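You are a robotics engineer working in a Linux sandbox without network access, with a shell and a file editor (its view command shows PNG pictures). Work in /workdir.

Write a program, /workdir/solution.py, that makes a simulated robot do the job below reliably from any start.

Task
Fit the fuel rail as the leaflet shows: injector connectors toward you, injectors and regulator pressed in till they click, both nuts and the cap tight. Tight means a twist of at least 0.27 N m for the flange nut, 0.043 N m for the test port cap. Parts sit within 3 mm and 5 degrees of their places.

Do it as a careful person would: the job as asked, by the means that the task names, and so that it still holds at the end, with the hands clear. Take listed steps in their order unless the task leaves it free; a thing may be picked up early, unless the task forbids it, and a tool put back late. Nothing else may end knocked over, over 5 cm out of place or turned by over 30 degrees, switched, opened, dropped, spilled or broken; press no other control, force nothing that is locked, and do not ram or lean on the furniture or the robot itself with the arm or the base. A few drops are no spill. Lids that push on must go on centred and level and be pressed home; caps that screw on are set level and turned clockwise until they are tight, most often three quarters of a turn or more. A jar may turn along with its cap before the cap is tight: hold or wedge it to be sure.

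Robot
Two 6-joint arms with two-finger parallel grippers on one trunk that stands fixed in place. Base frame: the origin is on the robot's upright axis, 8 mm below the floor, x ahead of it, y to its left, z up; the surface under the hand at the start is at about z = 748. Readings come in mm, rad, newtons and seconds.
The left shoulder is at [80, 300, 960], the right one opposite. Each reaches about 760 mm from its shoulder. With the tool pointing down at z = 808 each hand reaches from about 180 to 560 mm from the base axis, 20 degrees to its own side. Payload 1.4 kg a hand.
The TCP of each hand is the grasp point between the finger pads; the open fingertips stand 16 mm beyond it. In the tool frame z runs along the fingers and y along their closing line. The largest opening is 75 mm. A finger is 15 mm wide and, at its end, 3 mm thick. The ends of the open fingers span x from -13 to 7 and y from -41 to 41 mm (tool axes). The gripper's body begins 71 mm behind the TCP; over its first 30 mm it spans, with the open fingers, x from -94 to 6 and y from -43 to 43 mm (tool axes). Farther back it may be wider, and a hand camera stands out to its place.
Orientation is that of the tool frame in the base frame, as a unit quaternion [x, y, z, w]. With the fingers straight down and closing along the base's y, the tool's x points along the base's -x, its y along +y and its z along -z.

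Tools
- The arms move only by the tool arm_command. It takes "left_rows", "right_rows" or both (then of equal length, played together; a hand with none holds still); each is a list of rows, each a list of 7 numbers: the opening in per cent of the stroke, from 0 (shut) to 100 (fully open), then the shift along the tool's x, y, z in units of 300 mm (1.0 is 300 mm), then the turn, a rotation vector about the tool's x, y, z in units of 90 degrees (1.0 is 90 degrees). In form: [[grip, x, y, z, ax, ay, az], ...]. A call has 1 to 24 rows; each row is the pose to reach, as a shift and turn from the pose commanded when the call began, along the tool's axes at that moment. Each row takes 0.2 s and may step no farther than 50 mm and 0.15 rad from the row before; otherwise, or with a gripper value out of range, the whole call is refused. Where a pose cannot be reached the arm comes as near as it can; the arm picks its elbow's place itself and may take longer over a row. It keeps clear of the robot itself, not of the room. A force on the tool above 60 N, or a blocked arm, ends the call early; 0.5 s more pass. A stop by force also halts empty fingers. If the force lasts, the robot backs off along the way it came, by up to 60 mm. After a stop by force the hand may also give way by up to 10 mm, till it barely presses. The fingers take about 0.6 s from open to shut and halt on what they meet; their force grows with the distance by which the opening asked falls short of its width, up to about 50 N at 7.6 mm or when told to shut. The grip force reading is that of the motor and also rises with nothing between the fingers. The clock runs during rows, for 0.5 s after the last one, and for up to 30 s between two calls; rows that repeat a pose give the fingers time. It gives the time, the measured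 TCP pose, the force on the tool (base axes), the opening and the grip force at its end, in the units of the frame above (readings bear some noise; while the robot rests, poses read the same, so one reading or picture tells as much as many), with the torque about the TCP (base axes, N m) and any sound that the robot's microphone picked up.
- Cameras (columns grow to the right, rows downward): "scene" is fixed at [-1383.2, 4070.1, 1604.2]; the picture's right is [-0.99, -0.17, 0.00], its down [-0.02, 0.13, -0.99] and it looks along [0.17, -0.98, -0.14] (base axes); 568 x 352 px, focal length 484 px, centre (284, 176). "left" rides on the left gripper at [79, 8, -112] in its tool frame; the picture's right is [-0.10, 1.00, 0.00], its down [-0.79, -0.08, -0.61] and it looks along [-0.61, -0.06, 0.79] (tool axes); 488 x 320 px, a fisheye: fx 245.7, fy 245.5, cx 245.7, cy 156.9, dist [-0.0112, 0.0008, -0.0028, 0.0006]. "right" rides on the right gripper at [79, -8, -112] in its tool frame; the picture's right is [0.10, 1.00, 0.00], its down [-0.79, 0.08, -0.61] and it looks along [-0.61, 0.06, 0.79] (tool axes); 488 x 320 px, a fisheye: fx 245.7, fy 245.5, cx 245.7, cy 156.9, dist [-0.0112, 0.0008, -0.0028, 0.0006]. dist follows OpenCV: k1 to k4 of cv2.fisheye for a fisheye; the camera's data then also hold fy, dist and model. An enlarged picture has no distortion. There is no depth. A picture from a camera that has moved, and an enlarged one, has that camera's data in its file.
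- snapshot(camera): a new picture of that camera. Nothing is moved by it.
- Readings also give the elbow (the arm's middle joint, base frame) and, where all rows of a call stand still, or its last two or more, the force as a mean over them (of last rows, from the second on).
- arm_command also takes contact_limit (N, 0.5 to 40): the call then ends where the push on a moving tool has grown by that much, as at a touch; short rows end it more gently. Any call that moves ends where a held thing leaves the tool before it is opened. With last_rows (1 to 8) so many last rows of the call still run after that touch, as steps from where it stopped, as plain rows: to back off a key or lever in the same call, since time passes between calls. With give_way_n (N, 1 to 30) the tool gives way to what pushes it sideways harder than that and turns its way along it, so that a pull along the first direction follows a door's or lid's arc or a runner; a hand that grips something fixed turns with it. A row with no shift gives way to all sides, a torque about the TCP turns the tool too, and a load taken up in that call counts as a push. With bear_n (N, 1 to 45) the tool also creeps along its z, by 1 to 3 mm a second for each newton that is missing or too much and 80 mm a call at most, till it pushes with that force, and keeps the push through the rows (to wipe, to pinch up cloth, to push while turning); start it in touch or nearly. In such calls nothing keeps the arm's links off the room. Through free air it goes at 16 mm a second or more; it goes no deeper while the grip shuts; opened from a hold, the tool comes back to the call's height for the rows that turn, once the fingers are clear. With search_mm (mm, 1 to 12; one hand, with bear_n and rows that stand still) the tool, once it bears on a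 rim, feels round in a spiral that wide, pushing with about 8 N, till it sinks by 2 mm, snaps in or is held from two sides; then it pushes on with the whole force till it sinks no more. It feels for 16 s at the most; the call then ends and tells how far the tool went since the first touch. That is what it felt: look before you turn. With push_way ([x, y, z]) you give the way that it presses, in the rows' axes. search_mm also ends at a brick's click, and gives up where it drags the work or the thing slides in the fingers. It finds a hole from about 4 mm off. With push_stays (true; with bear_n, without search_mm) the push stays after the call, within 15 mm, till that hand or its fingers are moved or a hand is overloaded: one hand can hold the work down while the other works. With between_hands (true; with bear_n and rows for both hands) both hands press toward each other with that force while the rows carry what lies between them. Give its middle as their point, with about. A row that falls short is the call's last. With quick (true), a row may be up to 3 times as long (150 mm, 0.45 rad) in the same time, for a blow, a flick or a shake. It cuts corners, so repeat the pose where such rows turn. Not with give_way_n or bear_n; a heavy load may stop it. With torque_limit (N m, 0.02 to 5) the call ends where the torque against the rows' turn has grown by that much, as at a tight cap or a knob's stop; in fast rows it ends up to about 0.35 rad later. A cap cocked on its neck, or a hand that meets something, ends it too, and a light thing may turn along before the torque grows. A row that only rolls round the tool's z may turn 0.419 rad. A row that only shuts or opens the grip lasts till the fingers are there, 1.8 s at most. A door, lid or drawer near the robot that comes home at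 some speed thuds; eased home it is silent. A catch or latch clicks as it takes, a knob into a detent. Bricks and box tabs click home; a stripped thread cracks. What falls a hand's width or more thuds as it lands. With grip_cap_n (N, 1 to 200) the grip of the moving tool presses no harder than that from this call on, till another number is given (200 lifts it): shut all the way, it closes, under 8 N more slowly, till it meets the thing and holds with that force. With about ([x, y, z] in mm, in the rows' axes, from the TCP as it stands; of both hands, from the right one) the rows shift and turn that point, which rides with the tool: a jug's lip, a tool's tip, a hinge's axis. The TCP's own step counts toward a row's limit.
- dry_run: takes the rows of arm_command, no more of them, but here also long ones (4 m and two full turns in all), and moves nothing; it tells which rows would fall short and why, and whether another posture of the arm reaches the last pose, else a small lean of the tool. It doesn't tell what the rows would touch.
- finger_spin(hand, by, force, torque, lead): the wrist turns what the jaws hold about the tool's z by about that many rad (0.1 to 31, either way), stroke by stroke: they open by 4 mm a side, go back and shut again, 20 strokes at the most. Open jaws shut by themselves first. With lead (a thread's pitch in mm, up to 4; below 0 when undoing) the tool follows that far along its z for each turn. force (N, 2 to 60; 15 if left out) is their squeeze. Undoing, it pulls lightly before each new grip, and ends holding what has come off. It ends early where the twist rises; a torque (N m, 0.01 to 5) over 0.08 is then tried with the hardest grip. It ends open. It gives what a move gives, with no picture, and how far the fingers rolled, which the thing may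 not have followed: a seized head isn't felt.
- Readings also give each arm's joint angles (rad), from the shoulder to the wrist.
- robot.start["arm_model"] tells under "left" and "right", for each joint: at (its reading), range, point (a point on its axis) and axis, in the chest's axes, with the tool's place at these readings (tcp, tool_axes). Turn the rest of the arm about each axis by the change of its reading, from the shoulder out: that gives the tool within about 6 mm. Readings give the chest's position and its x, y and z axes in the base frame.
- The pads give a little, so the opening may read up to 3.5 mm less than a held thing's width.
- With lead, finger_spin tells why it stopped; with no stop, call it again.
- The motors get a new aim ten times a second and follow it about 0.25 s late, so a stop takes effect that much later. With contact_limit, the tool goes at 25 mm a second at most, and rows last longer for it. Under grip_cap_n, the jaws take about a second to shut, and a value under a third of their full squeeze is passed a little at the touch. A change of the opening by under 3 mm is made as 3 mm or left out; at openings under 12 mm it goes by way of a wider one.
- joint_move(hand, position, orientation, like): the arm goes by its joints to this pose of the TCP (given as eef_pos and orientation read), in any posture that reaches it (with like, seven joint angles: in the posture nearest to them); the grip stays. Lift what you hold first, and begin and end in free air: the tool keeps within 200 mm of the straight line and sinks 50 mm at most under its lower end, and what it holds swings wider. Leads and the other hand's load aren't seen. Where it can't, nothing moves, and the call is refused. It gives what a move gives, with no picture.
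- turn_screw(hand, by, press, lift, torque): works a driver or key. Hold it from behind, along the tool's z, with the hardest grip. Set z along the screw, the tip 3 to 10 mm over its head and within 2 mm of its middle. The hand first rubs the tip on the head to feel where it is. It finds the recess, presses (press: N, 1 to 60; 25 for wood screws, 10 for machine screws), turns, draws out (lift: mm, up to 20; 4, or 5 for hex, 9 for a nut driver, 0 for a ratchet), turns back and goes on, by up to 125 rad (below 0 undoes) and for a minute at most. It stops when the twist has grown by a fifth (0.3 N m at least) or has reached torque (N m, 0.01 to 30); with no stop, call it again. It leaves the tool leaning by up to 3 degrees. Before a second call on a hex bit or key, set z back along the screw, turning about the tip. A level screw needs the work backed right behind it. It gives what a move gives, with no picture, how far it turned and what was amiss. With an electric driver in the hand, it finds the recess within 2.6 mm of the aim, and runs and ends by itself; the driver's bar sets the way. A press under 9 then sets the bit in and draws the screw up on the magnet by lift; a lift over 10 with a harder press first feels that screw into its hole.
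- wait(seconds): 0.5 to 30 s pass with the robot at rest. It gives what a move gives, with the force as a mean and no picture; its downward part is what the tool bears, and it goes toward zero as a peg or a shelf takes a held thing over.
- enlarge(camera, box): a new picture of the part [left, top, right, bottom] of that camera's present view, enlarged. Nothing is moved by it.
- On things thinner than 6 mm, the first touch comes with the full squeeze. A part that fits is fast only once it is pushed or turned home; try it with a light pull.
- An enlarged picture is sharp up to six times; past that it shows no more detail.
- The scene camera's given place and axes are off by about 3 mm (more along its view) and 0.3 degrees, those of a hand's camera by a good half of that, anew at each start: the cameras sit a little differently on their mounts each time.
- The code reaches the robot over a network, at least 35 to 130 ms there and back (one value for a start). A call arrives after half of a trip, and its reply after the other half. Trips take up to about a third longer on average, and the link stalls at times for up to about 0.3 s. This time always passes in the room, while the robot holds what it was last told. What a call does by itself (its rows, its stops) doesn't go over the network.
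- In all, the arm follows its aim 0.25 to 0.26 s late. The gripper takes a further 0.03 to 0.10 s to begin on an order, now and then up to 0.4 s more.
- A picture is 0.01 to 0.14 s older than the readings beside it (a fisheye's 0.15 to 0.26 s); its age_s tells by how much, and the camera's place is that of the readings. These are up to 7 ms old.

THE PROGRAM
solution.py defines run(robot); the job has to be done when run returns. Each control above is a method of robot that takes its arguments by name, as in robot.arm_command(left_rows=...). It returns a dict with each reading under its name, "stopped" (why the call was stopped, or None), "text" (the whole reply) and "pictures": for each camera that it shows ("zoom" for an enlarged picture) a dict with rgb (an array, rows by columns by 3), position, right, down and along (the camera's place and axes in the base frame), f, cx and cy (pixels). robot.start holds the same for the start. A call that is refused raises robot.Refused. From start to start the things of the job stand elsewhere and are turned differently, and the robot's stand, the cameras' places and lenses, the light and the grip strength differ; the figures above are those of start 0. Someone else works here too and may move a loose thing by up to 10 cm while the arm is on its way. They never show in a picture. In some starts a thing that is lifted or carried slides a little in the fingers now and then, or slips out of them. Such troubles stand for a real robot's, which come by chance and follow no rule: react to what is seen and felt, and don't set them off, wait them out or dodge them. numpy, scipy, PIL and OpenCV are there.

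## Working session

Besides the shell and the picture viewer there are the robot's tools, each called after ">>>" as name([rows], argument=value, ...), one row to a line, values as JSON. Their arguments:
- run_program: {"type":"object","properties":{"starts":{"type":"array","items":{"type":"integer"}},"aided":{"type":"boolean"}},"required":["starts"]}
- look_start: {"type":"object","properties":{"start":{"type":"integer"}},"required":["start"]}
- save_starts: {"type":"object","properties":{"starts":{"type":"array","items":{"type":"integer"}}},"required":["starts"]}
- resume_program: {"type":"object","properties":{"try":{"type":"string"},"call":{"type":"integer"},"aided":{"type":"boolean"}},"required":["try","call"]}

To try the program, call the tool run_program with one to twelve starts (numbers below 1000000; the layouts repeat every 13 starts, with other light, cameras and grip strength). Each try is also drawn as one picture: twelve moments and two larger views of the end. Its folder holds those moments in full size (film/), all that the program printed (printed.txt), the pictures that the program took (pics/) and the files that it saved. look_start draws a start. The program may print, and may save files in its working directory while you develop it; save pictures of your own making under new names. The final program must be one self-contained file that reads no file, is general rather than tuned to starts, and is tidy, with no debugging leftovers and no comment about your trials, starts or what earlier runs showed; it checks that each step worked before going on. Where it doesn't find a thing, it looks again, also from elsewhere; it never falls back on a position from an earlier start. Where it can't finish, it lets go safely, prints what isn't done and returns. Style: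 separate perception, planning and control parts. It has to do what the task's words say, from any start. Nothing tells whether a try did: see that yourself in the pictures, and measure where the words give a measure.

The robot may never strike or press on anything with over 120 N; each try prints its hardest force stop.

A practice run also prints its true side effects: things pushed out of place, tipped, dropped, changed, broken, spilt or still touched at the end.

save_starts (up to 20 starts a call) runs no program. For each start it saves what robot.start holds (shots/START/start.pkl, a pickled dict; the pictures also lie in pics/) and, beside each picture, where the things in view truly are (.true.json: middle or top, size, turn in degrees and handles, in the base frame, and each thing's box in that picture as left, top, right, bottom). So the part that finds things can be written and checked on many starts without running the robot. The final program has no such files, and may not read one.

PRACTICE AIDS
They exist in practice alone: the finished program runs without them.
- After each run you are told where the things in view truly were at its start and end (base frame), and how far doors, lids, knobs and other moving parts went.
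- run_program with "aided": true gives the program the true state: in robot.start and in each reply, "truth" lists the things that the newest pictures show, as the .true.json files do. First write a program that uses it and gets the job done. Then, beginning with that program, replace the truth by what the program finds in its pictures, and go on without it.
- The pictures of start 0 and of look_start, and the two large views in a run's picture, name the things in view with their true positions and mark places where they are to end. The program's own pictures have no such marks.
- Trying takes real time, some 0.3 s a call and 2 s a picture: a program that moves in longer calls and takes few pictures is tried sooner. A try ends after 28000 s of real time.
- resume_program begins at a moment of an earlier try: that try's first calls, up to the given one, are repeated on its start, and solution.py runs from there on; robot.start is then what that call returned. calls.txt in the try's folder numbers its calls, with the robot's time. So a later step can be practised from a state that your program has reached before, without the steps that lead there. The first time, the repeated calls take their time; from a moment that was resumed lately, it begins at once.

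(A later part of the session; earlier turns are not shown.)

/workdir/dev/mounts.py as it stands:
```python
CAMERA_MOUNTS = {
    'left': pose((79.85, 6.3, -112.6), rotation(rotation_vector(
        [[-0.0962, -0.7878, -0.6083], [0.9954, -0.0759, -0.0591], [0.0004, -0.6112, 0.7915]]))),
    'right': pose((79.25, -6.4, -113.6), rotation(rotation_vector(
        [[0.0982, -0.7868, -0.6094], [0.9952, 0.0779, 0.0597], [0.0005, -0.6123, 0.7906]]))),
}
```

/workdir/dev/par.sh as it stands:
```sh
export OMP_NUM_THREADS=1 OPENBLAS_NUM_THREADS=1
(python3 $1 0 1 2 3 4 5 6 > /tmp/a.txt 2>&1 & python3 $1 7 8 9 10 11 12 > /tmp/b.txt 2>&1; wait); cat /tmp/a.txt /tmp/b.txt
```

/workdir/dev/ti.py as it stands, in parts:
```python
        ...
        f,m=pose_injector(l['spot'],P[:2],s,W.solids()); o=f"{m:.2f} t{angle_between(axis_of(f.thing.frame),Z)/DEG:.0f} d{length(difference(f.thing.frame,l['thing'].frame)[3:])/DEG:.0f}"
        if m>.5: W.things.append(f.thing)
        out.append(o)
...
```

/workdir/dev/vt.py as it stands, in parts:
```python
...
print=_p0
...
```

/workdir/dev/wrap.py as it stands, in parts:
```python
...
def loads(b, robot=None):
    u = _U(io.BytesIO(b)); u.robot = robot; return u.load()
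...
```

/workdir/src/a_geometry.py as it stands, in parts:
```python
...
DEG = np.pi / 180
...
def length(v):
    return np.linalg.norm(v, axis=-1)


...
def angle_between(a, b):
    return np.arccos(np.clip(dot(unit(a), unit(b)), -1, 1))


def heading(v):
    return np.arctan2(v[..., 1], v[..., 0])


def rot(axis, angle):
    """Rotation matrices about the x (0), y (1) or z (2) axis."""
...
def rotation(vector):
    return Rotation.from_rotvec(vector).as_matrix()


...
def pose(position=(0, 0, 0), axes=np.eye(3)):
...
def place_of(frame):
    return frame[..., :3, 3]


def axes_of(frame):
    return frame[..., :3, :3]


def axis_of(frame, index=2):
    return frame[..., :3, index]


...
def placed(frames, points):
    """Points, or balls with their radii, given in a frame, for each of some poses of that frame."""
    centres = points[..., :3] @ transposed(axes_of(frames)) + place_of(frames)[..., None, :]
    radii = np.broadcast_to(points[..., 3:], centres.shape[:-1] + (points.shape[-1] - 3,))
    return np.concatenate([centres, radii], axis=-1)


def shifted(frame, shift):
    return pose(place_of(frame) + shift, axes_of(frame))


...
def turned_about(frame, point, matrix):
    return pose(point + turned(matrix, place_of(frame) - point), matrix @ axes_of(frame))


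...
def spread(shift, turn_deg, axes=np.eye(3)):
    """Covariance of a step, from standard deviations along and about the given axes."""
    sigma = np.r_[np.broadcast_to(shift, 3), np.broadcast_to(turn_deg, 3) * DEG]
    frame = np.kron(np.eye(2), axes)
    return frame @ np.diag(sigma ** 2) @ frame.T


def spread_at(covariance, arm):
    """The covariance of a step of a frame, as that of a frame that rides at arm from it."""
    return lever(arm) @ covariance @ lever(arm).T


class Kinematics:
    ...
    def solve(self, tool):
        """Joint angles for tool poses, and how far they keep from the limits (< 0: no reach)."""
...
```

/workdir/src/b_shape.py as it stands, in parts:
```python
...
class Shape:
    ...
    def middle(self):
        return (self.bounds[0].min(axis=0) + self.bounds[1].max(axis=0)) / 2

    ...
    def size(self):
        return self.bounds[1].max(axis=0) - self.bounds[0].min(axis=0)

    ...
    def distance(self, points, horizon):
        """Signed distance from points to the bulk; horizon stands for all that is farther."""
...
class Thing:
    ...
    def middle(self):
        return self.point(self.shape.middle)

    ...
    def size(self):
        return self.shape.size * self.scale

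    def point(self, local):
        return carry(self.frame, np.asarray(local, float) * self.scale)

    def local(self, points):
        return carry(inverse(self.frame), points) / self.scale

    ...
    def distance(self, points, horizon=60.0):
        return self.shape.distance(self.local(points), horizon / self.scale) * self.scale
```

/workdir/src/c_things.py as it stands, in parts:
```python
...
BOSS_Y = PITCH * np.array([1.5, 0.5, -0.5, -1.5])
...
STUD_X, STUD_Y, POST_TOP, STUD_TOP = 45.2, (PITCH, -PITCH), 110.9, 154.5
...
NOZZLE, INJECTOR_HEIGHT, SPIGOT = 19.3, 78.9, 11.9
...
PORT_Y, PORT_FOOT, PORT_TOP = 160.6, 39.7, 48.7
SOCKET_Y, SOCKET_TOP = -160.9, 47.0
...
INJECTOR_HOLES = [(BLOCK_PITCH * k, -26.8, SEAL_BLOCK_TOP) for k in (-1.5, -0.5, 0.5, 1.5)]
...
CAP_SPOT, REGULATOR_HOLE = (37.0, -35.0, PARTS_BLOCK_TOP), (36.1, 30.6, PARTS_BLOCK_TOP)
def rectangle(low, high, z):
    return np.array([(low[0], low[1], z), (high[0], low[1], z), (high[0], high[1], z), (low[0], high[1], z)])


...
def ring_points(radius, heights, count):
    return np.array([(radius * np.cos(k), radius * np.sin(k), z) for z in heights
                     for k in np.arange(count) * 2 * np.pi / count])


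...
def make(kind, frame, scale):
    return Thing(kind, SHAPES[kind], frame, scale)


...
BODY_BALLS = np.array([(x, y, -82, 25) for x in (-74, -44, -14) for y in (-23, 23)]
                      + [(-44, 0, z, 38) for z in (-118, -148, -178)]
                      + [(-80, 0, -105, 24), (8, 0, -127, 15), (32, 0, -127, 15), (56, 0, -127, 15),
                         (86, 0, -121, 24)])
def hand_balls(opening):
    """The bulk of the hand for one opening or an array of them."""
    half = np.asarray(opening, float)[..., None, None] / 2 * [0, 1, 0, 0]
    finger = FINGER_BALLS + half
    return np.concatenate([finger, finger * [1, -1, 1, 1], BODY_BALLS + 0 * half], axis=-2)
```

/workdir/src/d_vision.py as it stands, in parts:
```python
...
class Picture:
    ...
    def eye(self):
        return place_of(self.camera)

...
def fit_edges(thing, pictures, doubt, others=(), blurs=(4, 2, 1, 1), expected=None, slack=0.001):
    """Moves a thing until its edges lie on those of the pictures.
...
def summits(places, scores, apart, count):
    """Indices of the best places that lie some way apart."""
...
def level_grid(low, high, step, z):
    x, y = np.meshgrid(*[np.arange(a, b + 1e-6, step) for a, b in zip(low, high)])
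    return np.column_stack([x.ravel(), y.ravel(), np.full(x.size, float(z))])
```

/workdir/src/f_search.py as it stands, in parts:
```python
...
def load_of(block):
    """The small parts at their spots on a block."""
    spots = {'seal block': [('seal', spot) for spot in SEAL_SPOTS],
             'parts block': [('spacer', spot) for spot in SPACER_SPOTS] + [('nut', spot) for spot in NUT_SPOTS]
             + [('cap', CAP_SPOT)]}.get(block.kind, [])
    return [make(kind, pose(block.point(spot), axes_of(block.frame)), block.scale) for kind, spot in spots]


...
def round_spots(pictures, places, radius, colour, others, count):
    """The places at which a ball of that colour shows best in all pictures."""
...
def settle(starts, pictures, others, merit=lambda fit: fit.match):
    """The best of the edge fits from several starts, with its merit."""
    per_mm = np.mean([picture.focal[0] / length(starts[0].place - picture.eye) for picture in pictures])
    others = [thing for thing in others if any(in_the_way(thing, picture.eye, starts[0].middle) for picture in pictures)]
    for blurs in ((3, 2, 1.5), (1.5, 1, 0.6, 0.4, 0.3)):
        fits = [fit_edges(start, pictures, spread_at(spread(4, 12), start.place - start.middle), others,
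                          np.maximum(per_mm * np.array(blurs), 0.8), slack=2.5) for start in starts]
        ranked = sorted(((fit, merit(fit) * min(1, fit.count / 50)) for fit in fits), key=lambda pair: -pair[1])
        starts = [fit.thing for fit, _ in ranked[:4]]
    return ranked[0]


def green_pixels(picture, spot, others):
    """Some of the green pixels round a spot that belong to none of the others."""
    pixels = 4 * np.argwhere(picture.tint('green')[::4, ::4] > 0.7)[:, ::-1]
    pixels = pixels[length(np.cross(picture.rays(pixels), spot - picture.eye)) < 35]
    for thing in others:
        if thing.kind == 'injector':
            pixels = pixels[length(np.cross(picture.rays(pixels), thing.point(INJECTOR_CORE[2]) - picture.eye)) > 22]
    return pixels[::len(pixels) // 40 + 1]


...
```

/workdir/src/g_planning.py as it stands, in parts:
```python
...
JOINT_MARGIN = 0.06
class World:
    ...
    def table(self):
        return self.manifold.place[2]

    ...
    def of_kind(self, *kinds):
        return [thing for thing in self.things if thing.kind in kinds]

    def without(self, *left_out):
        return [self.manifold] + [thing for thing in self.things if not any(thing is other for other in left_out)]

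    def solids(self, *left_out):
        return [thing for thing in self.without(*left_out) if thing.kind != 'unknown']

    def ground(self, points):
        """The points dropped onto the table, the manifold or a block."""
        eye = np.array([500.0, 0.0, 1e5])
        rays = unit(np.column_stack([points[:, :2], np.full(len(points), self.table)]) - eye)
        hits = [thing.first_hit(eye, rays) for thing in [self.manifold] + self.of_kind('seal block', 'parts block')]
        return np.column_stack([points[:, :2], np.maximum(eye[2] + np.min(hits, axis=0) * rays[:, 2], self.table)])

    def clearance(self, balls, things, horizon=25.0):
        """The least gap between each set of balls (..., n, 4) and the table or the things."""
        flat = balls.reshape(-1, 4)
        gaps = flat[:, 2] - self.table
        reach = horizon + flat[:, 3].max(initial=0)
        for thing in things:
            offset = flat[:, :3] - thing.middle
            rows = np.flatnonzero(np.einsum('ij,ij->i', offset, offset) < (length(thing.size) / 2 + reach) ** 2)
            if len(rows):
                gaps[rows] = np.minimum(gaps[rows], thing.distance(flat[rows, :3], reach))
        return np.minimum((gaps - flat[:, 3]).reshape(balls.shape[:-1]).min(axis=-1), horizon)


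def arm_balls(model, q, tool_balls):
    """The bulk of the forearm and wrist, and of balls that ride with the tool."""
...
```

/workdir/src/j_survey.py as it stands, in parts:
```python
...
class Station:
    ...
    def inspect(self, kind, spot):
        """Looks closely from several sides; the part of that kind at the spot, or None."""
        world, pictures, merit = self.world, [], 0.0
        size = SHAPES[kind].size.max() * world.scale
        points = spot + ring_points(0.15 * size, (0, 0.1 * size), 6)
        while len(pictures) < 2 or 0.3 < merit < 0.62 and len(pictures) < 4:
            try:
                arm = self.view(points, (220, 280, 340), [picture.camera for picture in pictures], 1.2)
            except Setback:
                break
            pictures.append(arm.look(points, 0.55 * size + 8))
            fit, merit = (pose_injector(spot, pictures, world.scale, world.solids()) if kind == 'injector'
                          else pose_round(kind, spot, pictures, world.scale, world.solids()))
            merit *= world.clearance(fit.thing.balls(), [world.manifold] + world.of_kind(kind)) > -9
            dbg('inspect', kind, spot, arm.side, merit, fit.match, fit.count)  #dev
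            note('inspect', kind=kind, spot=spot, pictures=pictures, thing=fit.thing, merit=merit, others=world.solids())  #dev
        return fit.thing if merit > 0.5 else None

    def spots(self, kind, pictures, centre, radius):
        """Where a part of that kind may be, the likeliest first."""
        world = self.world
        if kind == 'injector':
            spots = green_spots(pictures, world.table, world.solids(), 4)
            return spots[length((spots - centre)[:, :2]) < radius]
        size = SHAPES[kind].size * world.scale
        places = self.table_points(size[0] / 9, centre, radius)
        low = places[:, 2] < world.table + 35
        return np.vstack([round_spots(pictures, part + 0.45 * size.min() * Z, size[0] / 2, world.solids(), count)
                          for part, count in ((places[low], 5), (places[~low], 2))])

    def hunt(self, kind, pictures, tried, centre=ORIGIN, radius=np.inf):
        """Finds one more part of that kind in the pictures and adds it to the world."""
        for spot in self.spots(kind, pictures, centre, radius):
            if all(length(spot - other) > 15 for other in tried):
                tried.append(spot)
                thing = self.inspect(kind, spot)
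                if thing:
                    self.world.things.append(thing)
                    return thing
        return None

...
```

```bash
cd /workdir; python3 - <<'E'
p='src/f_search.py'; s=open(p).read()
a=s.index('    for blurs in ((3, 2, 1.5)'); b=s.index('def green_pixels')
s=s[:a]+'''
    def ranked(things, blurs=(3, 2, 1.5, 1, 0.6, 0.4, 0.3)):
        fits = [fit_edges(thing, pictures, spread_at(spread(4, 12), thing.place - thing.middle), others,
                          np.maximum(per_mm * np.array(blurs), 0.8), slack=2.5) for thing in things]
        return sorted(((fit, merit(fit) * min(1, fit.count / 50)) for fit in fits), key=lambda pair: -pair[1])

    best = ranked([fit.thing for fit, _ in ranked(starts, (3, 2, 1.5))[:4]])[0][0].thing
    steps = np.random.default_rng(0).normal(size=(6, 6)) * [2, 2, 2, 0.15, 0.15, 0.15]
    return ranked([best] + [best.at(shifted(turned_about(best.frame, best.middle, rotation(step[3:])), step[:3]))
                            for step in steps])[0]


'''+s[b:]
open(p,'w').write(s)
p='src/j_survey.py'; s=open(p).read()
a=s.index('        low = places[:, 2]'); b=s.index('    def hunt(')
s=s[:a]+'''        colour = 'brass' if kind in ('regulator', 'nut') else 'dark'
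        return round_spots(pictures, places + 0.45 * size.min() * Z, size[0] / 2, colour, world.solids(), 4)

'''+s[b:]
s=s.replace("merit > 0.5 else None","merit > 0.46 else None")
open(p,'w').write(s)
E
sed -i 's/if m>.5:/if m>.46:/' dev/ti.py; sh dev/par.sh dev/ti.py
cat > src/h_grasping.py <<'E'
# Points of the pad, in the tool frame, that may be laid on a part's axis.
FRONT_CORNER, PAD_TIP, BACK_CORNER = (3.3, 0, 12.5), (1, 0, 12.5), (-2.8, 0, 12.3)
PAD_MIDDLE, PAD_DEEP = (0, 0, 10), (-2, 0, 5)
BACK_OFF = 40.0
SIDE_GAPS = (9.0, 6.0, 3.5)
ROUND = ('seal', 'spacer', 'nut', 'cap', 'regulator')
LIFTS = {'seal': 25, 'injector': 35, 'spacer': 52, 'rail': 30, 'nut': 22, 'cap': 25, 'regulator': 28}


def pinches(kind):
    """Rows of place, axes (y along the closing line), width, pad points, greatest tilt and cost."""
    level, edge = np.eye(3), (FRONT_CORNER, PAD_TIP, BACK_CORNER)
    return {
        'seal': [(8.6 * Z, level, 23.8, None, 50, 0)],
        'nut': [(7.2 * Z, level, 14.0, None, 50, 0)],
        'cap': [(12 * Z, level, 14.4, None, 90, 0)],
        'spacer': [(18 * Z, level, 19.0, None, 90, 0)],
        'regulator': [(35.8 * Z, level, 34.2, None, 100, 0), (27.5 * Z, level, 39.6, (PAD_MIDDLE, PAD_DEEP), 150, 0.3),
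                      (5.5 * Z, level, 12.8, edge, 180, 0.8)],
        'injector': [(z * Z, level, 22.4, (FRONT_CORNER, PAD_MIDDLE, BACK_CORNER), 165, cost)
                     for z, cost in ((25, 0.15), (31, 0.05), (40, 0), (51, 0.1))]
        + [(72 * Z, level, 15.6, (PAD_TIP,), 90, 1.2), (11 * Z, level, 12.8, edge, 180, 0.6),
           ((-21, 0, 47.8), rot(0, np.pi / 2), 13.8, edge, 180, 0.5), ((-21, 0, 47.8), level, 17.0, edge, 180, 0.3)],
        'rail': [((0, y, 24.5), rot(2, np.pi / 2), 21.5, (PAD_DEEP,), 70, abs(y) / 60) for y in (-15, 0, 15)],
    }[kind]


def tilted_grip(place, axes, pad, tilt, turns):
    """Tool poses that lay a pad point on a place, tilted about the closing line and turned about z."""
    pad = (1 + 3.3 * np.clip(np.sin(tilt), -1, 0.7), 0, 12.5) if pad is None else pad
    return pose(place, axes @ rot(2, turns) @ rot(1, np.pi - tilt)) @ pose(-np.array(pad))


class Grips:
    """The ways to hold a part: poses of the tool in its frame, [way, turn about a round part's axis]."""

    def __init__(self, tools, widths, costs):
        self.tools, self.widths, self.costs = np.array(tools), np.array(widths), np.array(costs)

    @staticmethod
    def turns(kind):
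        return np.arange(0, 360, 60 if kind == 'nut' else 15) * DEG

    @staticmethod
    @lru_cache(maxsize=None)
    def of(kind, scale):
        part, rows = make(kind, np.eye(4), scale), []
        for place, axes, width, pads, most, cost in pinches(kind):
            turns = Grips.turns(kind) if length(place[:2]) == 0 and kind != 'rail' else np.array([0, np.pi])
            fingers = hand_balls(width * scale + np.array([3, 12, 21])).reshape(-1, 4)
            for tilt in np.arange(-most, most + 1, 15 if most > 100 else 10 if most > 50 else 5) * DEG:
                for pad in pads or [None]:
                    tools = tilted_grip(scale * np.array(place), axes, pad, tilt, turns)
                    balls = placed(tools, fingers)
                    gaps = (part.distance(balls[..., :3].reshape(-1, 3)).reshape(len(tools), -1) - fingers[:, 3]).min(axis=1)
                    fault = cost + 0.15 * (pad in (FRONT_CORNER, BACK_CORNER))
                    ways = [tools][:int(gaps.min() > 1.3)] if kind in ROUND else tools[gaps > 1.3, None]
                    rows += [(way, width * scale, fault) for way in ways]
        return Grips(*zip(*rows))

    def with_held(self, kind, tool, width):
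        """These ways and, as the last one, that in which the part is being held."""
        way = pose(axes=rot(2, Grips.turns(kind)[:self.tools.shape[1]])) @ tool
        return Grips([*self.tools, way], [*self.widths, width], [*self.costs, 0])


def padded_hand(opening):
    """The bulk of the hand, with more to spare the farther from the fingertips."""
    balls = hand_balls(opening)
    balls[..., 3] += 0.045 * (16 - balls[..., 2])
    return balls


def reach_cost(margin):
    return np.where(margin < JOINT_MARGIN, np.inf, 4 * np.maximum(0.2 - margin, 0))


def rate_stances(world, model, tools, widths, things, lift):
    """The cost of each tool pose, with its way in along the fingers and its way up, and its best opening."""
    stops = np.stack([tools, tools @ pose(-0.4 * BACK_OFF * Z), tools @ pose(-BACK_OFF * Z),
                      shifted(tools, lift / 2 * Z), shifted(tools, lift * Z)])
    q, margin = model.solve(stops)
    base = reach_cost(margin.min(axis=0)) + np.where(place_of(stops)[..., 0].min(axis=0) > 200, 0, np.inf)
    costs, openings = np.full(len(tools), np.inf), np.zeros(len(tools))
    rows = np.flatnonzero(np.isfinite(base))
    for gap, squeeze in zip(SIDE_GAPS, (0, 0.15, 0.5)):
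        balls = padded_hand(widths[rows] + 2 * gap)
        room = world.clearance(arm_balls(model, q[0, rows], balls), things, 6)
        room[room > 0] = np.minimum(room[room > 0], world.clearance(
            arm_balls(model, q[1:, rows[room > 0]], balls[room > 0]), things, 6).min(axis=0))
        cost = base[rows] + squeeze + np.where(room > 0.5, 0.3 * np.maximum(3 - room, 0), np.inf)
        better = cost < costs[rows]
        costs[rows[better]], openings[rows[better]] = cost[better], widths[rows[better]] + 2 * gap
        rows = rows[(room < 3) & (room > -6)]
    return costs, openings


def lying_injector(side):
    """The pose of an injector that lies on one side with its middle over the origin."""
    return pose((-40, 0, 11.2), rot(1, np.pi / 2) @ rot(2, side * 95.5 * DEG))


def flat_spots(world, part, radius):
    """Free, level places between and on the things; all that lies between them is table."""
    others = world.without(part)
    feet = np.vstack([thing.point(rectangle(*(0.8 * thing.shape.size * side for side in (-0.5, 0.5)), 0)
                                  + thing.shape.middle)[:, :2] for thing in others])
    sides = ConvexHull(feet).equations
    spots = level_grid((260, -600), (620, 600), 12, 0)
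    spots = world.ground(spots[(spots[:, :2] @ sides[:, :2].T + sides[:, 2]).max(axis=1) < 0])
    rims = world.ground((spots[:, None] + ring_points(radius, [0], 8)).reshape(-1, 3)).reshape(len(spots), 8, 3)
    spots = spots[(np.abs(rims[..., 2] - spots[:, 2:]).max(axis=1) < 1.5) & (world.manifold.distance(spots) > 3)]
    room = np.min([thing.distance(spots + 30 * Z, 100) for thing in others if 'block' not in thing.kind], axis=0)
    for block in world.of_kind('seal block', 'parts block'):
        bumps = [thing.place for thing in load_of(block)]
        holes = block.point(INJECTOR_HOLES if block.kind == 'seal block' else [REGULATOR_HOLE])
        room = np.minimum(room, length(spots[:, None] - np.vstack([bumps, holes] if radius < 30 else bumps)).min(axis=1) + 8)
    spots, room = spots[room > radius + 18], room[room > radius + 18]
    return spots[summits(spots, np.minimum(room, radius + 50) / 150 + 3 - length(spots[:, :2] - (360, 0)) / 300, 85, 12)]


def stations(world, part):
    """Poses at which a part may be put down to be taken up anew, each with its cost."""
    scale, yaws, found = world.scale, pose(axes=rot(2, np.arange(12) * np.pi / 6)), []

    def empty(place):
        return all(length((thing.place - place)[:2]) > 25 for thing in world.of_kind(part.kind) if thing is not part)

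    if part.kind == 'injector':
        for spot in flat_spots(world, part, 34):
            for rest in map(lying_injector, (-1, 1)):
                found += [(pose(spot) @ yaw @ pose(scale * place_of(rest), axes_of(rest)), 0.1) for yaw in yaws]
        holes = [block.point(hole) for block in world.of_kind('seal block') for hole in INJECTOR_HOLES]
        found += [(pose(hole - NOZZLE * scale * Z) @ yaw, 0.3) for hole in filter(empty, holes) for yaw in yaws]
    elif part.kind == 'regulator':
        found = [(pose(block.point(REGULATOR_HOLE - SPIGOT * Z)), 0.3) for block in world.of_kind('parts block')]
        found += [(pose(spot) @ yaw @ pose(scale * np.array([-27.5, 0, 19.8]), rot(1, np.pi / 2)), 1.0)
                  for spot in flat_spots(world, part, 34) for yaw in yaws]
    elif part.kind == 'rail':
        found = [(part.frame @ yaws[6], 0.5)]
    else:
        found = [(pose(spot) @ yaw, 0.1) for spot in flat_spots(world, part, 15) for yaw in yaws[:1 + (part.kind == 'nut')]]
    return found


class Hop:
    """One arm takes a part up in one grip and sets it down at a goal."""

    def __init__(self, side, width, take, put, goal, final):
        self.side, self.width, self.goal, self.final = side, width, goal, final
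        (self.take_grip, self.take_opening), (self.put_grip, self.put_opening) = take, put


class Relay:
    """Finds the cheapest chain of hops that brings a part to one of its seats.

    Costs are first guessed from reach alone, and worked out only for the places of the best chain.
    """

    def __init__(self, world, models, part, seats, held=None):
        """held: the side, the tool's pose in the part's frame and the width, if the part is in a hand."""
        self.world, self.models, self.part, self.held = world, models, part, held
        self.grips = Grips.of(part.kind, round(part.scale, 3))
        if held:
            self.grips = self.grips.with_held(part.kind, *held[1:])
        self.frames, self.fees, self.seats, self.rated = [], [], len(seats), {}
        self.costs = {side: np.zeros((0, len(self.grips.costs))) for side in models}
        self._add([(frame, 0.0) for frame in (part.frame, *seats)])
        for side in models if held else ():
            self.costs[side][0], self.rated[side, 0] = np.inf, np.zeros((2, len(self.grips.costs)), int)
            self.costs[side][0, -1] = 0 if side == held[0] else np.inf

    def _guess(self, side, frame):
        tools = frame @ self.grips.tools
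        costs = np.full(tools.shape[:2], np.inf)
        fair = (axis_of(tools)[..., 2] < 0.1) & (length(place_of(tools) - self.models[side].kinematics.base) < 790)
        fair[fair] = (placed(tools[fair], BODY_BALLS) @ [0, 0, 1, -1]).min(axis=-1) > self.world.table + 5
        tilt = angle_between(axis_of(tools[fair]), -Z)
        costs[fair] = (reach_cost(self.models[side].solve(tools[fair])[1]) + 0.3 * tilt ** 2
                       + 0.6 * np.abs(axis_of(tools[fair], 1)[:, 2]))
        return costs

    def _add(self, places):
        self.frames += [frame for frame, _ in places]
        self.fees += [fee for _, fee in places]
        for side, costs in self.costs.items():
            self.costs[side] = np.vstack([costs] + [self._guess(side, frame).min(axis=1) for frame, _ in places])

    def _rate(self, side, place):
        frame, model = self.frames[place], self.models[side]
        costs = self._guess(side, frame)
        openings = np.zeros(costs.shape)
        ways, turns = np.nonzero(np.isfinite(costs))
        tools = frame @ self.grips.tools[ways, turns]
        lift = LIFTS[self.part.kind] if 0 < place <= self.seats else 25
        exact, openings[ways, turns] = rate_stances(self.world, model, tools, self.grips.widths[ways],
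                                                    self.world.without(self.part), lift)
        costs[ways, turns] += exact - reach_cost(model.solve(tools)[1])
        best = costs.argmin(axis=1)
        self.costs[side][place] = costs.min(axis=1)
        self.rated[side, place] = best, openings[np.arange(len(best)), best]

    def _chain(self):
        """The cheapest chain by the present costs, as rows of side, way, place and next place."""
        fees = np.array(self.fees)
        to_go = np.full(len(fees), np.inf)
        to_go[1:1 + self.seats] = 0
        steps = {}
        for _ in range(5):
            for side, costs in self.costs.items():
                onward = costs + (to_go + fees)[:, None]
                onward[0] = np.inf
                goals = onward.argmin(axis=0)
                total = 1 + costs + onward.min(axis=0) + self.grips.costs
                ways, least = total.argmin(axis=1), total.min(axis=1)
                for place in np.flatnonzero(least < to_go):
                    to_go[place], steps[place] = least[place], (side, ways[place], place, goals[ways[place]])
        chain = [steps[0]] if 0 in steps else []
        while chain and chain[-1][3] in steps:
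            chain.append(steps[chain[-1][3]])
        return to_go[0], chain

    def _search(self):
        while True:
            cost, chain = self._chain()
            unrated = [(side, place) for side, _, *places in chain for place in places if (side, place) not in self.rated]
            if not unrated:
                return cost, chain
            self._rate(*min(unrated, key=lambda pair: pair[1]))

    def _stance(self, side, way, place):
        turns, openings = self.rated[side, place]
        return self.grips.tools[way, turns[way]], openings[way]

    def plan(self, good_enough=2.6):
        """The cost and the hops; none if there is no chain."""
        cost, chain = self._search()
        if cost > good_enough:
            self._add(stations(self.world, self.part))
            cost, chain = self._search()
        return cost, [Hop(side, self.grips.widths[way], self._stance(side, way, place), self._stance(side, way, goal),
                          self.frames[goal], goal <= self.seats) for side, way, place, goal in chain]
E
cat > dev/feas.py <<'E'
exec(open('/workdir/dev/vt.py').read())
def desc(part,hops):
    o=[]; f=part.frame
    for h in hops:
        a,b=f@h.take_grip,h.goal@h.put_grip; f=h.goal
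        ti=lambda T:'%d/%d'%(angle_between(axis_of(T),-Z)/DEG,np.arcsin(abs(T[2,1]))/DEG)
        o.append(f"{h.side[0].upper()}"+(f"w{h.width/part.scale:.0f}" if part.kind in('injector','regulator') else '')+f"({ti(a)}>{ti(b)})"+('' if h.final else ('up' if h.goal[2,2]>.9 else 'ly')+'%d,%d'%tuple(h.goal[:2,3])))
    return ' '.join(o)
def study(n):
    S=loads(open(f'/workdir/dev/world{n}.pkl','rb').read()); W=S.world; M=W.manifold; models={k:a.model for k,a in S.arms.items()}; t=time.time()
    at=lambda *p:pose(M.point(p),axes_of(M.frame))
    far=lambda f:-min(length((place_of(f)-m.kinematics.base)[:2]) for m in models.values())
    for kind,seats in (('seal',[at(0,y,66.1) for y in BOSS_Y]),('injector',[at(0,y,57.7) for y in BOSS_Y]),('spacer',[at(STUD_X,y,POST_TOP) for y in STUD_Y]),('rail',[at(0,0,122)]),('nut',[at(STUD_X,y,150) for y in STUD_Y]),('cap',[at(0,PORT_Y,165)]),('regulator',[at(0,SOCKET_Y,157)])):
        parts=sorted(W.of_kind(kind),key=lambda p:p.place[0]); out=[]
        for seat,part in zip(sorted(seats,key=far),parts):
            if kind in os.environ.get('K',kind):
                c,h=Relay(W,models,part,[seat@pose(axes=rot(2,k*15*DEG)) for k in range(4 if kind=='nut' else 1)]).plan()
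                if c>1.8: out.append(f'{c:.1f} '+desc(part,h)+('' if h else str(part.middle.astype(int))))
            part.frame=seat
        if out: print(n,kind,' | '.join(out))
    print(n,'%.0fs'%(time.time()-t))
for n in sys.argv[1:]:
    if int(n)<12: study(n)
E
sh dev/par.sh dev/feas.py
```

```text
0 0.83 t90 d0 | 0.76 t90 d0 | 0.75 t90 d0 | 0.78 t90 d0 5s
1 0.82 t90 d0 | 0.79 t92 d0 | 0.77 t90 d0 | 0.78 t89 d0 5s
2 0.69 t90 d101 | 0.76 t95 d0 | 0.75 t90 d0 | 0.48 t8 d113 5s
3 0.88 t90 d0 | 0.83 t90 d0 | 0.89 t90 d0 | 0.85 t89 d0 5s
4 0.86 t90 d0 | 0.79 t90 d0 | 0.80 t74 d0 | 0.83 t89 d1 5s
5 0.83 t89 d0 | 0.89 t90 d0 | 0.88 t90 d0 | 0.86 t90 d0 5s
6 0.81 t95 d0 | 0.80 t106 d0 | 0.84 t91 d0 | 0.79 t90 d0 5s
7 0.85 t91 d0 | 0.82 t90 d0 | 0.12 t141 d144 | 0.82 t90 d6 | 0.85 t91 d0 6s
8 0.79 t90 d0 | 0.76 t90 d0 | 0.79 t90 d0 | 0.81 t90 d0 5s
9 0.84 t85 d0 | 0.83 t90 d0 | 0.83 t90 d0 | 0.83 t90 d0 5s
10 0.74 t91 d0 | 0.75 t85 d0 | 0.74 t89 d0 | 0.72 t74 d0 5s
11 0.83 t89 d0 | 0.90 t90 d0 | 0.90 t90 d0 | 0.86 t90 d0 5s
0 injector 5.6 Lw14(9/0>9/0)ly456,204 Rw16(40/5>50/0) | inf [664 379 755] | inf [664  46 761] | inf [684 212 756]
0 7s
1 injector 4.1 Lw22(3/3>5/5)ly358,35 Rw16(40/5>49/0) | 4.4 Lw16(35/21>59/0)up288,40 Rw22(15/0>15/0) | 3.7 Lw22(14/3>15/5)ly353,16 Rw22(45/5>44/0) | 6.0 Rw16(13/6>13/9)ly358,35 Rw16(50/5>39/0)
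1 regulator 4.5 Rw40(29/0>29/0)ly258,-166 Rw34(30/0>59/0)
1 29s
2 injector 6.2 Lw22(45/3>45/5)ly325,-126 Rw16(20/5>70/0) | 4.0 Lw22(19/6>14/0)up544,305 Lw22(29/0>29/0) | 6.6 Lw13(36/9>30/5)ly602,341 Lw16(50/5>39/0)up544,305 Lw22(15/0>15/0) | inf [631 -37 747]
2 regulator 4.6 Rw13(14/14>0/0)ly368,-191 Rw34(30/0>59/0)
2 11s
3 injector 4.1 Lw16(30/1>59/0)up452,182 Lw22(29/0>29/0) | 5.8 Lw22(4/4>5/5)ly464,142 Lw16(50/5>39/0)up452,182 Lw22(15/0>15/0) | 4.4 Lw16(41/12>49/0)up452,182 Lw22(45/0>45/0) | inf [664 284 741]
3 9s
4 injector 4.9 Lw22(3/3>5/5)ly416,200 Lw22(45/9>44/0)up387,242 Lw22(29/0>29/0) | 4.6 Lw22(5/5>5/5)ly450,259 Rw16(50/5>39/0) | inf [668 119 757] | inf [701 -17 757]
4 rail inf [409 -24 771]
4 regulator inf [ 580 -205  773]
4 8s
5 injector 4.9 Lw16(29/6>59/0)up427,197 Lw22(29/0>29/0) | 4.6 Lw16(30/5>59/0)up427,197 Lw22(45/0>45/0) | inf [693 289 740] | inf [694  29 740]
5 rail inf [460 -42 753]
5 regulator inf [ 617 -250  746]
5 5s
6 injector 4.4 Rw22(35/3>30/5)ly422,-414 Rw16(30/5>59/0) | inf [519 347 756] | 4.6 Lw22(34/15>15/5)ly505,234 Rw16(50/5>39/0) | inf [664 186 756]
6 regulator inf [ 659 -180  765]
6 12s
7 injector 5.9 Lw22(29/5>30/5)ly397,196 Lw16(30/5>59/0)up384,224 Lw22(29/0>29/0) | inf [519 177 749] | 4.8 Lw16(39/4>49/0)up443,229 Lw22(15/0>15/0) | inf [659 164 749]
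7 rail inf [413 -19 765]
7 regulator inf [ 691 -141  758]
7 8s
8 seal 1.9 R(49/0>49/0)
8 injector 4.4 Lw16(20/4>70/0)up387,113 Lw22(29/0>29/0) | inf [602  48 748] | 5.8 Lw22(30/4>30/5)ly416,155 Rw16(50/5>40/0) | inf [ 640 -160  752]
8 6s
9 injector 4.8 Lw22(3/3>5/5)ly337,366 Rw16(50/5>39/0) | 4.7 Lw22(30/4>30/5)ly380,-156 Rw22(45/5>44/0) | inf [480 239 745] | inf [605 216 743]
9 regulator 2.1 Rw40(29/1>44/0)
9 6s
10 injector 4.8 Rw22(31/4>30/5)ly416,-380 Rw16(30/5>59/0) | 4.6 Lw14(52/0>9/0)ly426,307 Rw16(50/5>40/0) | 2.5 Lw22(26/7>59/0) | inf [645 153 745]
10 regulator 3.5 Rw34(61/61>90/0)
10 9s
11 injector 6.3 Lw16(6/6>5/5)ly410,343 Rw16(50/5>39/0) | 4.2 Lw16(31/10>59/0)up363,306 Lw22(29/0>29/0) | inf [633 370 750] | inf [685 226 750]
11 regulator 4.9 Rw13(43/43>0/0)ly428,-105 Rw34(30/0>59/0)
11 7s
```

```bash
cd /workdir; python3 - <<'E'
p='src/g_planning.py'; s=open(p).read()
s=s.replace('''    def clearance(self, balls''','''    def rested(self, thing):
        """The thing raised or lowered a little, so that it rests on what is under it."""
        points = thing.point(thing.shape.edges[thing.shape.edges[:, 8] == 0, :3])
        heights = points[:, 2] - self.ground(points)[:, 2]
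        lowest = heights[heights > -9].min(initial=10)
        return thing.at(shifted(thing.frame, -lowest * (lowest < 10) * Z))

    def clearance(self, balls''')
open(p,'w').write(s)
p='src/h_grasping.py'; s=open(p).read()
a=s.index('def rate_stances'); b=s.index('def lying_injector')
s=s[:a]+'''def opened(tools, gap):
    """The poses for fingers that stand off by gap: drawn back so that the lower one keeps its height."""
    back = gap * np.minimum(np.abs(tools[..., 2, 1]) / np.maximum(-tools[..., 2, 2], 0.1), 1.2)
    return tools @ pose(-np.multiply.outer(back, Z))


def rate_stances(world, model, tools, widths, things, lift):
    """The cost of each tool pose, with its way in along the fingers and its way up, and its best opening."""
    def room_at(stops, rows, opening):
        room = np.full(len(rows), 6.0)
        for stop in stops:
            free = room > 0
            balls = arm_balls(model, model.solve(stop[rows[free]])[0], padded_hand(opening[free]))
            room[free] = np.minimum(room[free], world.clearance(balls, things, 6))
        return room

    backed, lifted = tools @ pose(-BACK_OFF * Z), shifted(tools, lift * Z)
    base = reach_cost(model.solve(np.stack([tools, backed, lifted]))[1].min(axis=0))
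    rows = np.flatnonzero(np.isfinite(base) & (place_of(backed)[:, 0] > 200))
    shut = room_at([tools, shifted(tools, lift / 2 * Z), lifted], rows, widths[rows])
    rows, shut = rows[shut > 0.3], shut[shut > 0.3]
    costs, openings = np.full(len(tools), np.inf), np.zeros(len(tools))
    for gap, squeeze in zip(SIDE_GAPS, (0, 0.15, 0.5)):
        stops = [opened(tools, gap), tools @ pose(-BACK_OFF / 2 * Z), backed]
        room = np.minimum(shut, room_at(stops, rows, widths[rows] + 2 * gap))
        cost = base[rows] + squeeze + np.where(room > 0.3, 0.3 * np.maximum(3 - room, 0), np.inf)
        better = cost < costs[rows]
        costs[rows[better]], openings[rows[better]] = cost[better], widths[rows[better]] + 2 * gap
        again = room < np.minimum(shut, 3)
        rows, shut = rows[again], shut[again]
    return costs, openings


'''+s[b:]
open(p,'w').write(s)
E
cat > dev/feas2.py <<'E'
exec(open('/workdir/dev/vt.py').read())
def study(n):
    S=loads(open(f'/workdir/dev/world{n}.pkl','rb').read()); W=S.world; M=W.manifold; models={k:a.model for k,a in S.arms.items()}; t=time.time()
    at=lambda *p:pose(M.point(p),axes_of(M.frame))
    for p,y in zip(W.of_kind('seal'),BOSS_Y): p.frame=at(0,y,66.1)
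    def show(R,pl):
        o=''
        for side in models:
            R._rate(side,pl); c=R.costs[side][pl]+R.grips.costs
            if np.isfinite(c).any(): o+=f"{side[0].upper()}{np.isfinite(c).sum()}:{c.min():.1f}w{R.grips.widths[c.argmin()]/W.scale:.0f} "
        return o
    out=[]
    for p in W.of_kind('injector','regulator','rail'):
        p.frame=W.rested(p).frame
        R=Relay(W,models,p,[at(0,0,122)] if p.kind=='rail' else [at(0,y,57.7) for y in BOSS_Y]); o=show(R,0)
        out.append(p.kind[:2]+' '+(o or f'NONE{p.middle.astype(int)} h{heading(axis_of(p.frame))/DEG:.0f}')+('> '+show(R,1) if p.kind=='rail' else ''))
        if p.kind=='injector': RI=R
    print(n,'| '.join(out)); print('    seats','| '.join(show(RI,k) for k in (1,2,3,4)))
for n in sys.argv[1:]:
    if int(n)<12: study(n)
E
sh dev/par.sh dev/feas2.py
```

```text
0 ra L11:0.0w22 R19:0.0w22 > R2:0.5w22 | re R26:0.1w34 | in L104:0.2w22 | in NONE[664  46 765] h81| in L9:0.3w22 | in L8:0.9w22 
    seats L152:0.1w22 R72:0.2w22 | L105:0.1w22 R111:0.1w22 | L74:0.3w22 R159:0.0w22 | L42:0.8w17 R182:0.0w22 
1 ra L4:0.1w21 R27:0.0w21 > R28:0.0w21 | in L23:0.3w22 R19:0.5w14 | in R5:1.5w16 | in L137:0.1w22 R48:0.3w22 | in L56:0.4w22 R4:1.1w22 | re R11:0.6w40 
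    seats L106:0.1w22 R223:0.0w22 | L58:0.3w22 R252:0.0w22 | L26:1.5w16 R247:0.0w22 | L4:2.1w16 R256:0.0w22 
2 ra L17:0.0w21 R11:0.0w21 > L1:0.4w21 R3:0.1w21 | re R10:0.7w40 | in NONE[631 -37 752] h103| in L19:0.4w22 | in L115:0.2w22 | in L24:0.7w22 
    seats L169:0.0w22 R50:0.3w22 | L138:0.1w22 R96:0.1w22 | L99:0.1w22 R145:0.0w22 | L79:0.2w22 R220:0.0w22 
3 ra L10:0.0w22 R15:0.0w22 > R14:0.0w22 | in L12:1.3w16 | in L99:0.1w22 | in L163:0.1w22 R28:0.3w22 | in L7:1.1w13 | re R23:0.0w34 
    seats L189:0.0w22 R119:0.1w22 | L118:0.1w22 R164:0.0w22 | L75:0.2w22 R205:0.0w22 | L36:0.6w22 R230:0.0w22 
4 ra L13:0.0w21 R15:0.0w21 > | re R7:0.5w40 | in L153:0.1w22 R43:0.3w22 | in NONE[701 -17 759] h87| in NONE[668 119 762] h-127| in L101:0.1w22 
    seats L165:0.0w22 R63:0.3w22 | L113:0.1w22 R97:0.2w22 | L80:0.2w22 R129:0.1w22 | L64:0.4w22 R167:0.0w22 
5 ra L6:0.0w21 R13:0.0w21 > | re R2:0.9w40 | in L121:0.2w22 R110:0.2w22 | in L31:0.9w13 | in L118:0.2w22 | in NONE[694  29 744] h64
    seats L134:0.1w22 R69:0.3w22 | L110:0.2w22 R84:0.2w22 | L75:0.3w22 R119:0.1w22 | L44:0.5w22 R129:0.1w22 
6 ra L12:0.0w22 R15:0.0w22 > R6:0.0w22 | re R1:0.7w34 | in L27:0.4w22 R24:0.4w22 | in L30:0.5w22 R2:0.8w14 | in L44:0.4w22 | in L5:0.8w22 
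    seats L131:0.1w22 R85:0.2w22 | L105:0.1w22 R119:0.1w22 | L72:0.2w22 R176:0.0w22 | L44:0.6w22 R215:0.0w22 
7 ra L11:0.0w22 R20:0.0w22 > | re NONE[ 691 -141  762] h167| in L4:1.0w22 | in L5:1.6w16 | in L59:0.3w22 | in L66:0.4w22 
    seats L153:0.1w22 R60:0.2w22 | L102:0.1w22 R100:0.1w22 | L77:0.2w22 R123:0.1w22 | L41:0.6w22 R159:0.0w22 
8 ra L7:0.0w21 R15:0.0w21 > R17:0.0w21 | in NONE[ 640 -160  755] h74| in L93:0.1w22 | in L3:0.9w22 R2:1.2w13 | in L8:0.4w22 | re R21:0.0w34 
    seats L102:0.1w22 R124:0.1w22 | L73:0.2w22 R172:0.0w22 | L34:0.6w22 R205:0.0w22 | L14:1.6w16 R222:0.0w22 
9 ra L16:0.0w22 R15:0.0w22 > L9:0.0w22 R2:0.3w22 | re R4:0.4w40 | in L2:1.7w22 | in L59:0.4w22 | in L62:0.2w22 | in L27:0.5w22 
    seats L238:0.0w22 R63:0.2w22 | L184:0.0w22 R95:0.1w22 | L125:0.1w22 R154:0.0w22 | L71:0.2w22 R182:0.0w22 
10 ra L15:0.0w22 R15:0.0w22 > L1:0.4w22 R4:0.1w22 | re L3:1.2w13 R1:1.6w13 | in L16:0.6w14 R18:0.4w22 | in L50:0.1w22 | in L150:0.1w22 R39:0.3w22 | in L8:1.3w22 
    seats L179:0.0w22 R74:0.2w22 | L120:0.1w22 R108:0.1w22 | L79:0.2w22 R159:0.0w22 | L58:0.4w22 R199:0.0w22 
11 ra L13:0.0w22 R21:0.0w22 > L1:0.7w22 | re R5:1.3w13 | in L56:0.5w22 | in L7:1.3w16 R2:2.0w16 | in L10:0.9w22 | in L31:0.5w22 
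    seats L183:0.0w22 R62:0.3w22 | L127:0.1w22 R93:0.1w22 | L95:0.2w22 R121:0.1w22 | L65:0.3w22 R169:0.0w22 
```

```bash
cd /workdir; cat > dev/feas3.py <<'E'
exec(open('/workdir/dev/vt.py').read())
RS=Rotation.random(60000,random_state=0).as_matrix(); RS=RS[RS[:,2,2]<0]
H={0:[(664,46)],2:[(631,-37)],4:[(701,-17),(668,119)],5:[(694,29)],7:[(691,-141)],8:[(640,-160)],1:[(554,-199)],6:[(659,-180)],9:[(480,239)]}
def study(n):
    S=loads(open(f'/workdir/dev/world{n}.pkl','rb').read()); W=S.world; M=W.manifold; models={k:a.model for k,a in S.arms.items()}
    for c in H[n]:
        p=min(W.of_kind('injector','regulator'),key=lambda t:length(t.middle[:2]-c)); p.frame=W.rested(p).frame
        print(n,p.kind,M.local(p.middle).astype(int),'axis',axis_of(p.frame),'conn',-axis_of(p.frame,0))
        o=''
        for name,pt,w in ((('nozzle',11*Z,12.8),('body',28*Z,22.4),('green',50*Z,22.4),('ring',72*Z,15.6),('conn',(-23,0,47.8),18)) if p.kind=='injector' else (('mid',28*Z,42),('top',37*Z,36),('nipple',52*Z,6))):
            best=(99,)
            for side,m in models.items():
                T=pose(p.point(pt),RS)@pose(-np.array([1,0,13.]))
                T=T[m.solve(T)[1]>.06]
                if not len(T): continue
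                c_,op=rate_stances(W,m,T,np.full(len(T),w*W.scale),W.without(p),25)
                ok=np.isfinite(c_); T,op,c_=T[ok],op[ok],c_[ok]
                if not len(T): continue
                B=placed(T,hand_balls(op)); ok=(p.distance(B[...,:3].reshape(-1,3)).reshape(len(T),-1)-B[...,3]).min(1)>1; T,c_=T[ok],c_[ok]
                if not len(T): continue
                y=axis_of(T,1)@axes_of(p.frame)
                sk=(np.arccos(np.abs(y[:,1:]).max(1)) if name=='conn' else np.arcsin(np.abs(y[:,2])))/DEG; k=(sk+10*c_).argmin()
                best=min(best,(int(sk[k]),side[0],len(T),round(float(c_[k]),1),int(angle_between(axis_of(T[k]),-Z)/DEG),int(np.arcsin(abs(T[k,2,1]))/DEG)))
            o+=f' {name}{best}' if best[0]<99 else ''
        print('    ',o)
for n in map(int,sys.argv[1:]):
    if n in H: study(n)
E
sh dev/par.sh dev/feas3.py
```

```text
0 injector [142  93  14] axis [0.16 0.99 0.01] conn [-0.91  0.14  0.39]
      ring(44, 'l', 1, 0.9, 57, 44)
1 injector [141  62  15] axis [ 0.33 -0.94 -0.04] conn [ 0.88  0.32 -0.36]
      body(11, 'r', 2, 1.6, 21, 10) ring(0, 'r', 197, 0.1, 14, 4) conn(10, 'r', 2, 0.6, 22, 5)
2 injector [146 -40  16] axis [-0.22  0.97 -0.  ] conn [-0.8  -0.18  0.57]
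      nozzle(0, 'r', 7, 0.8, 41, 20)
4 injector [182  -1  10] axis [ 0.05  1.   -0.01] conn [ 1.   -0.05 -0.06]
     
4 injector [150 135  13] axis [-0.57 -0.77  0.28] conn [ 0.73 -0.64 -0.25]
      nozzle(7, 'l', 2, 0.8, 36, 36) body(3, 'l', 13, 1.5, 39, 35)
5 injector [152  64  10] axis [ 0.44  0.9  -0.  ] conn [-0.89  0.44 -0.07]
     
6 regulator [ 168 -122   21] axis [-0.62  0.5   0.61] conn [ 0.52 -0.32  0.79]
      mid(0, 'r', 97, 0.9, 31, 7) top(0, 'r', 66, 0.5, 31, 7) nipple(3, 'r', 8, 0.0, 28, 21)
7 regulator [ 164 -135   21] axis [-0.77  0.18  0.61] conn [ 0.6  -0.12  0.79]
      mid(37, 'r', 4, 0.2, 46, 9) top(37, 'r', 3, 0.3, 46, 9)
8 injector [152  -1  13] axis [0.28 0.96 0.01] conn [-0.93  0.27  0.24]
     
9 injector [ 31 230  11] axis [ 0.7  -0.71  0.09] conn [ 0.71  0.68 -0.17]
      nozzle(0, 'r', 15, 0.7, 51, 51) body(0, 'l', 43, 0.9, 36, 22) green(21, 'l', 58, 0.3, 46, 29) ring(0, 'l', 350, 0.0, 30, 22)
```

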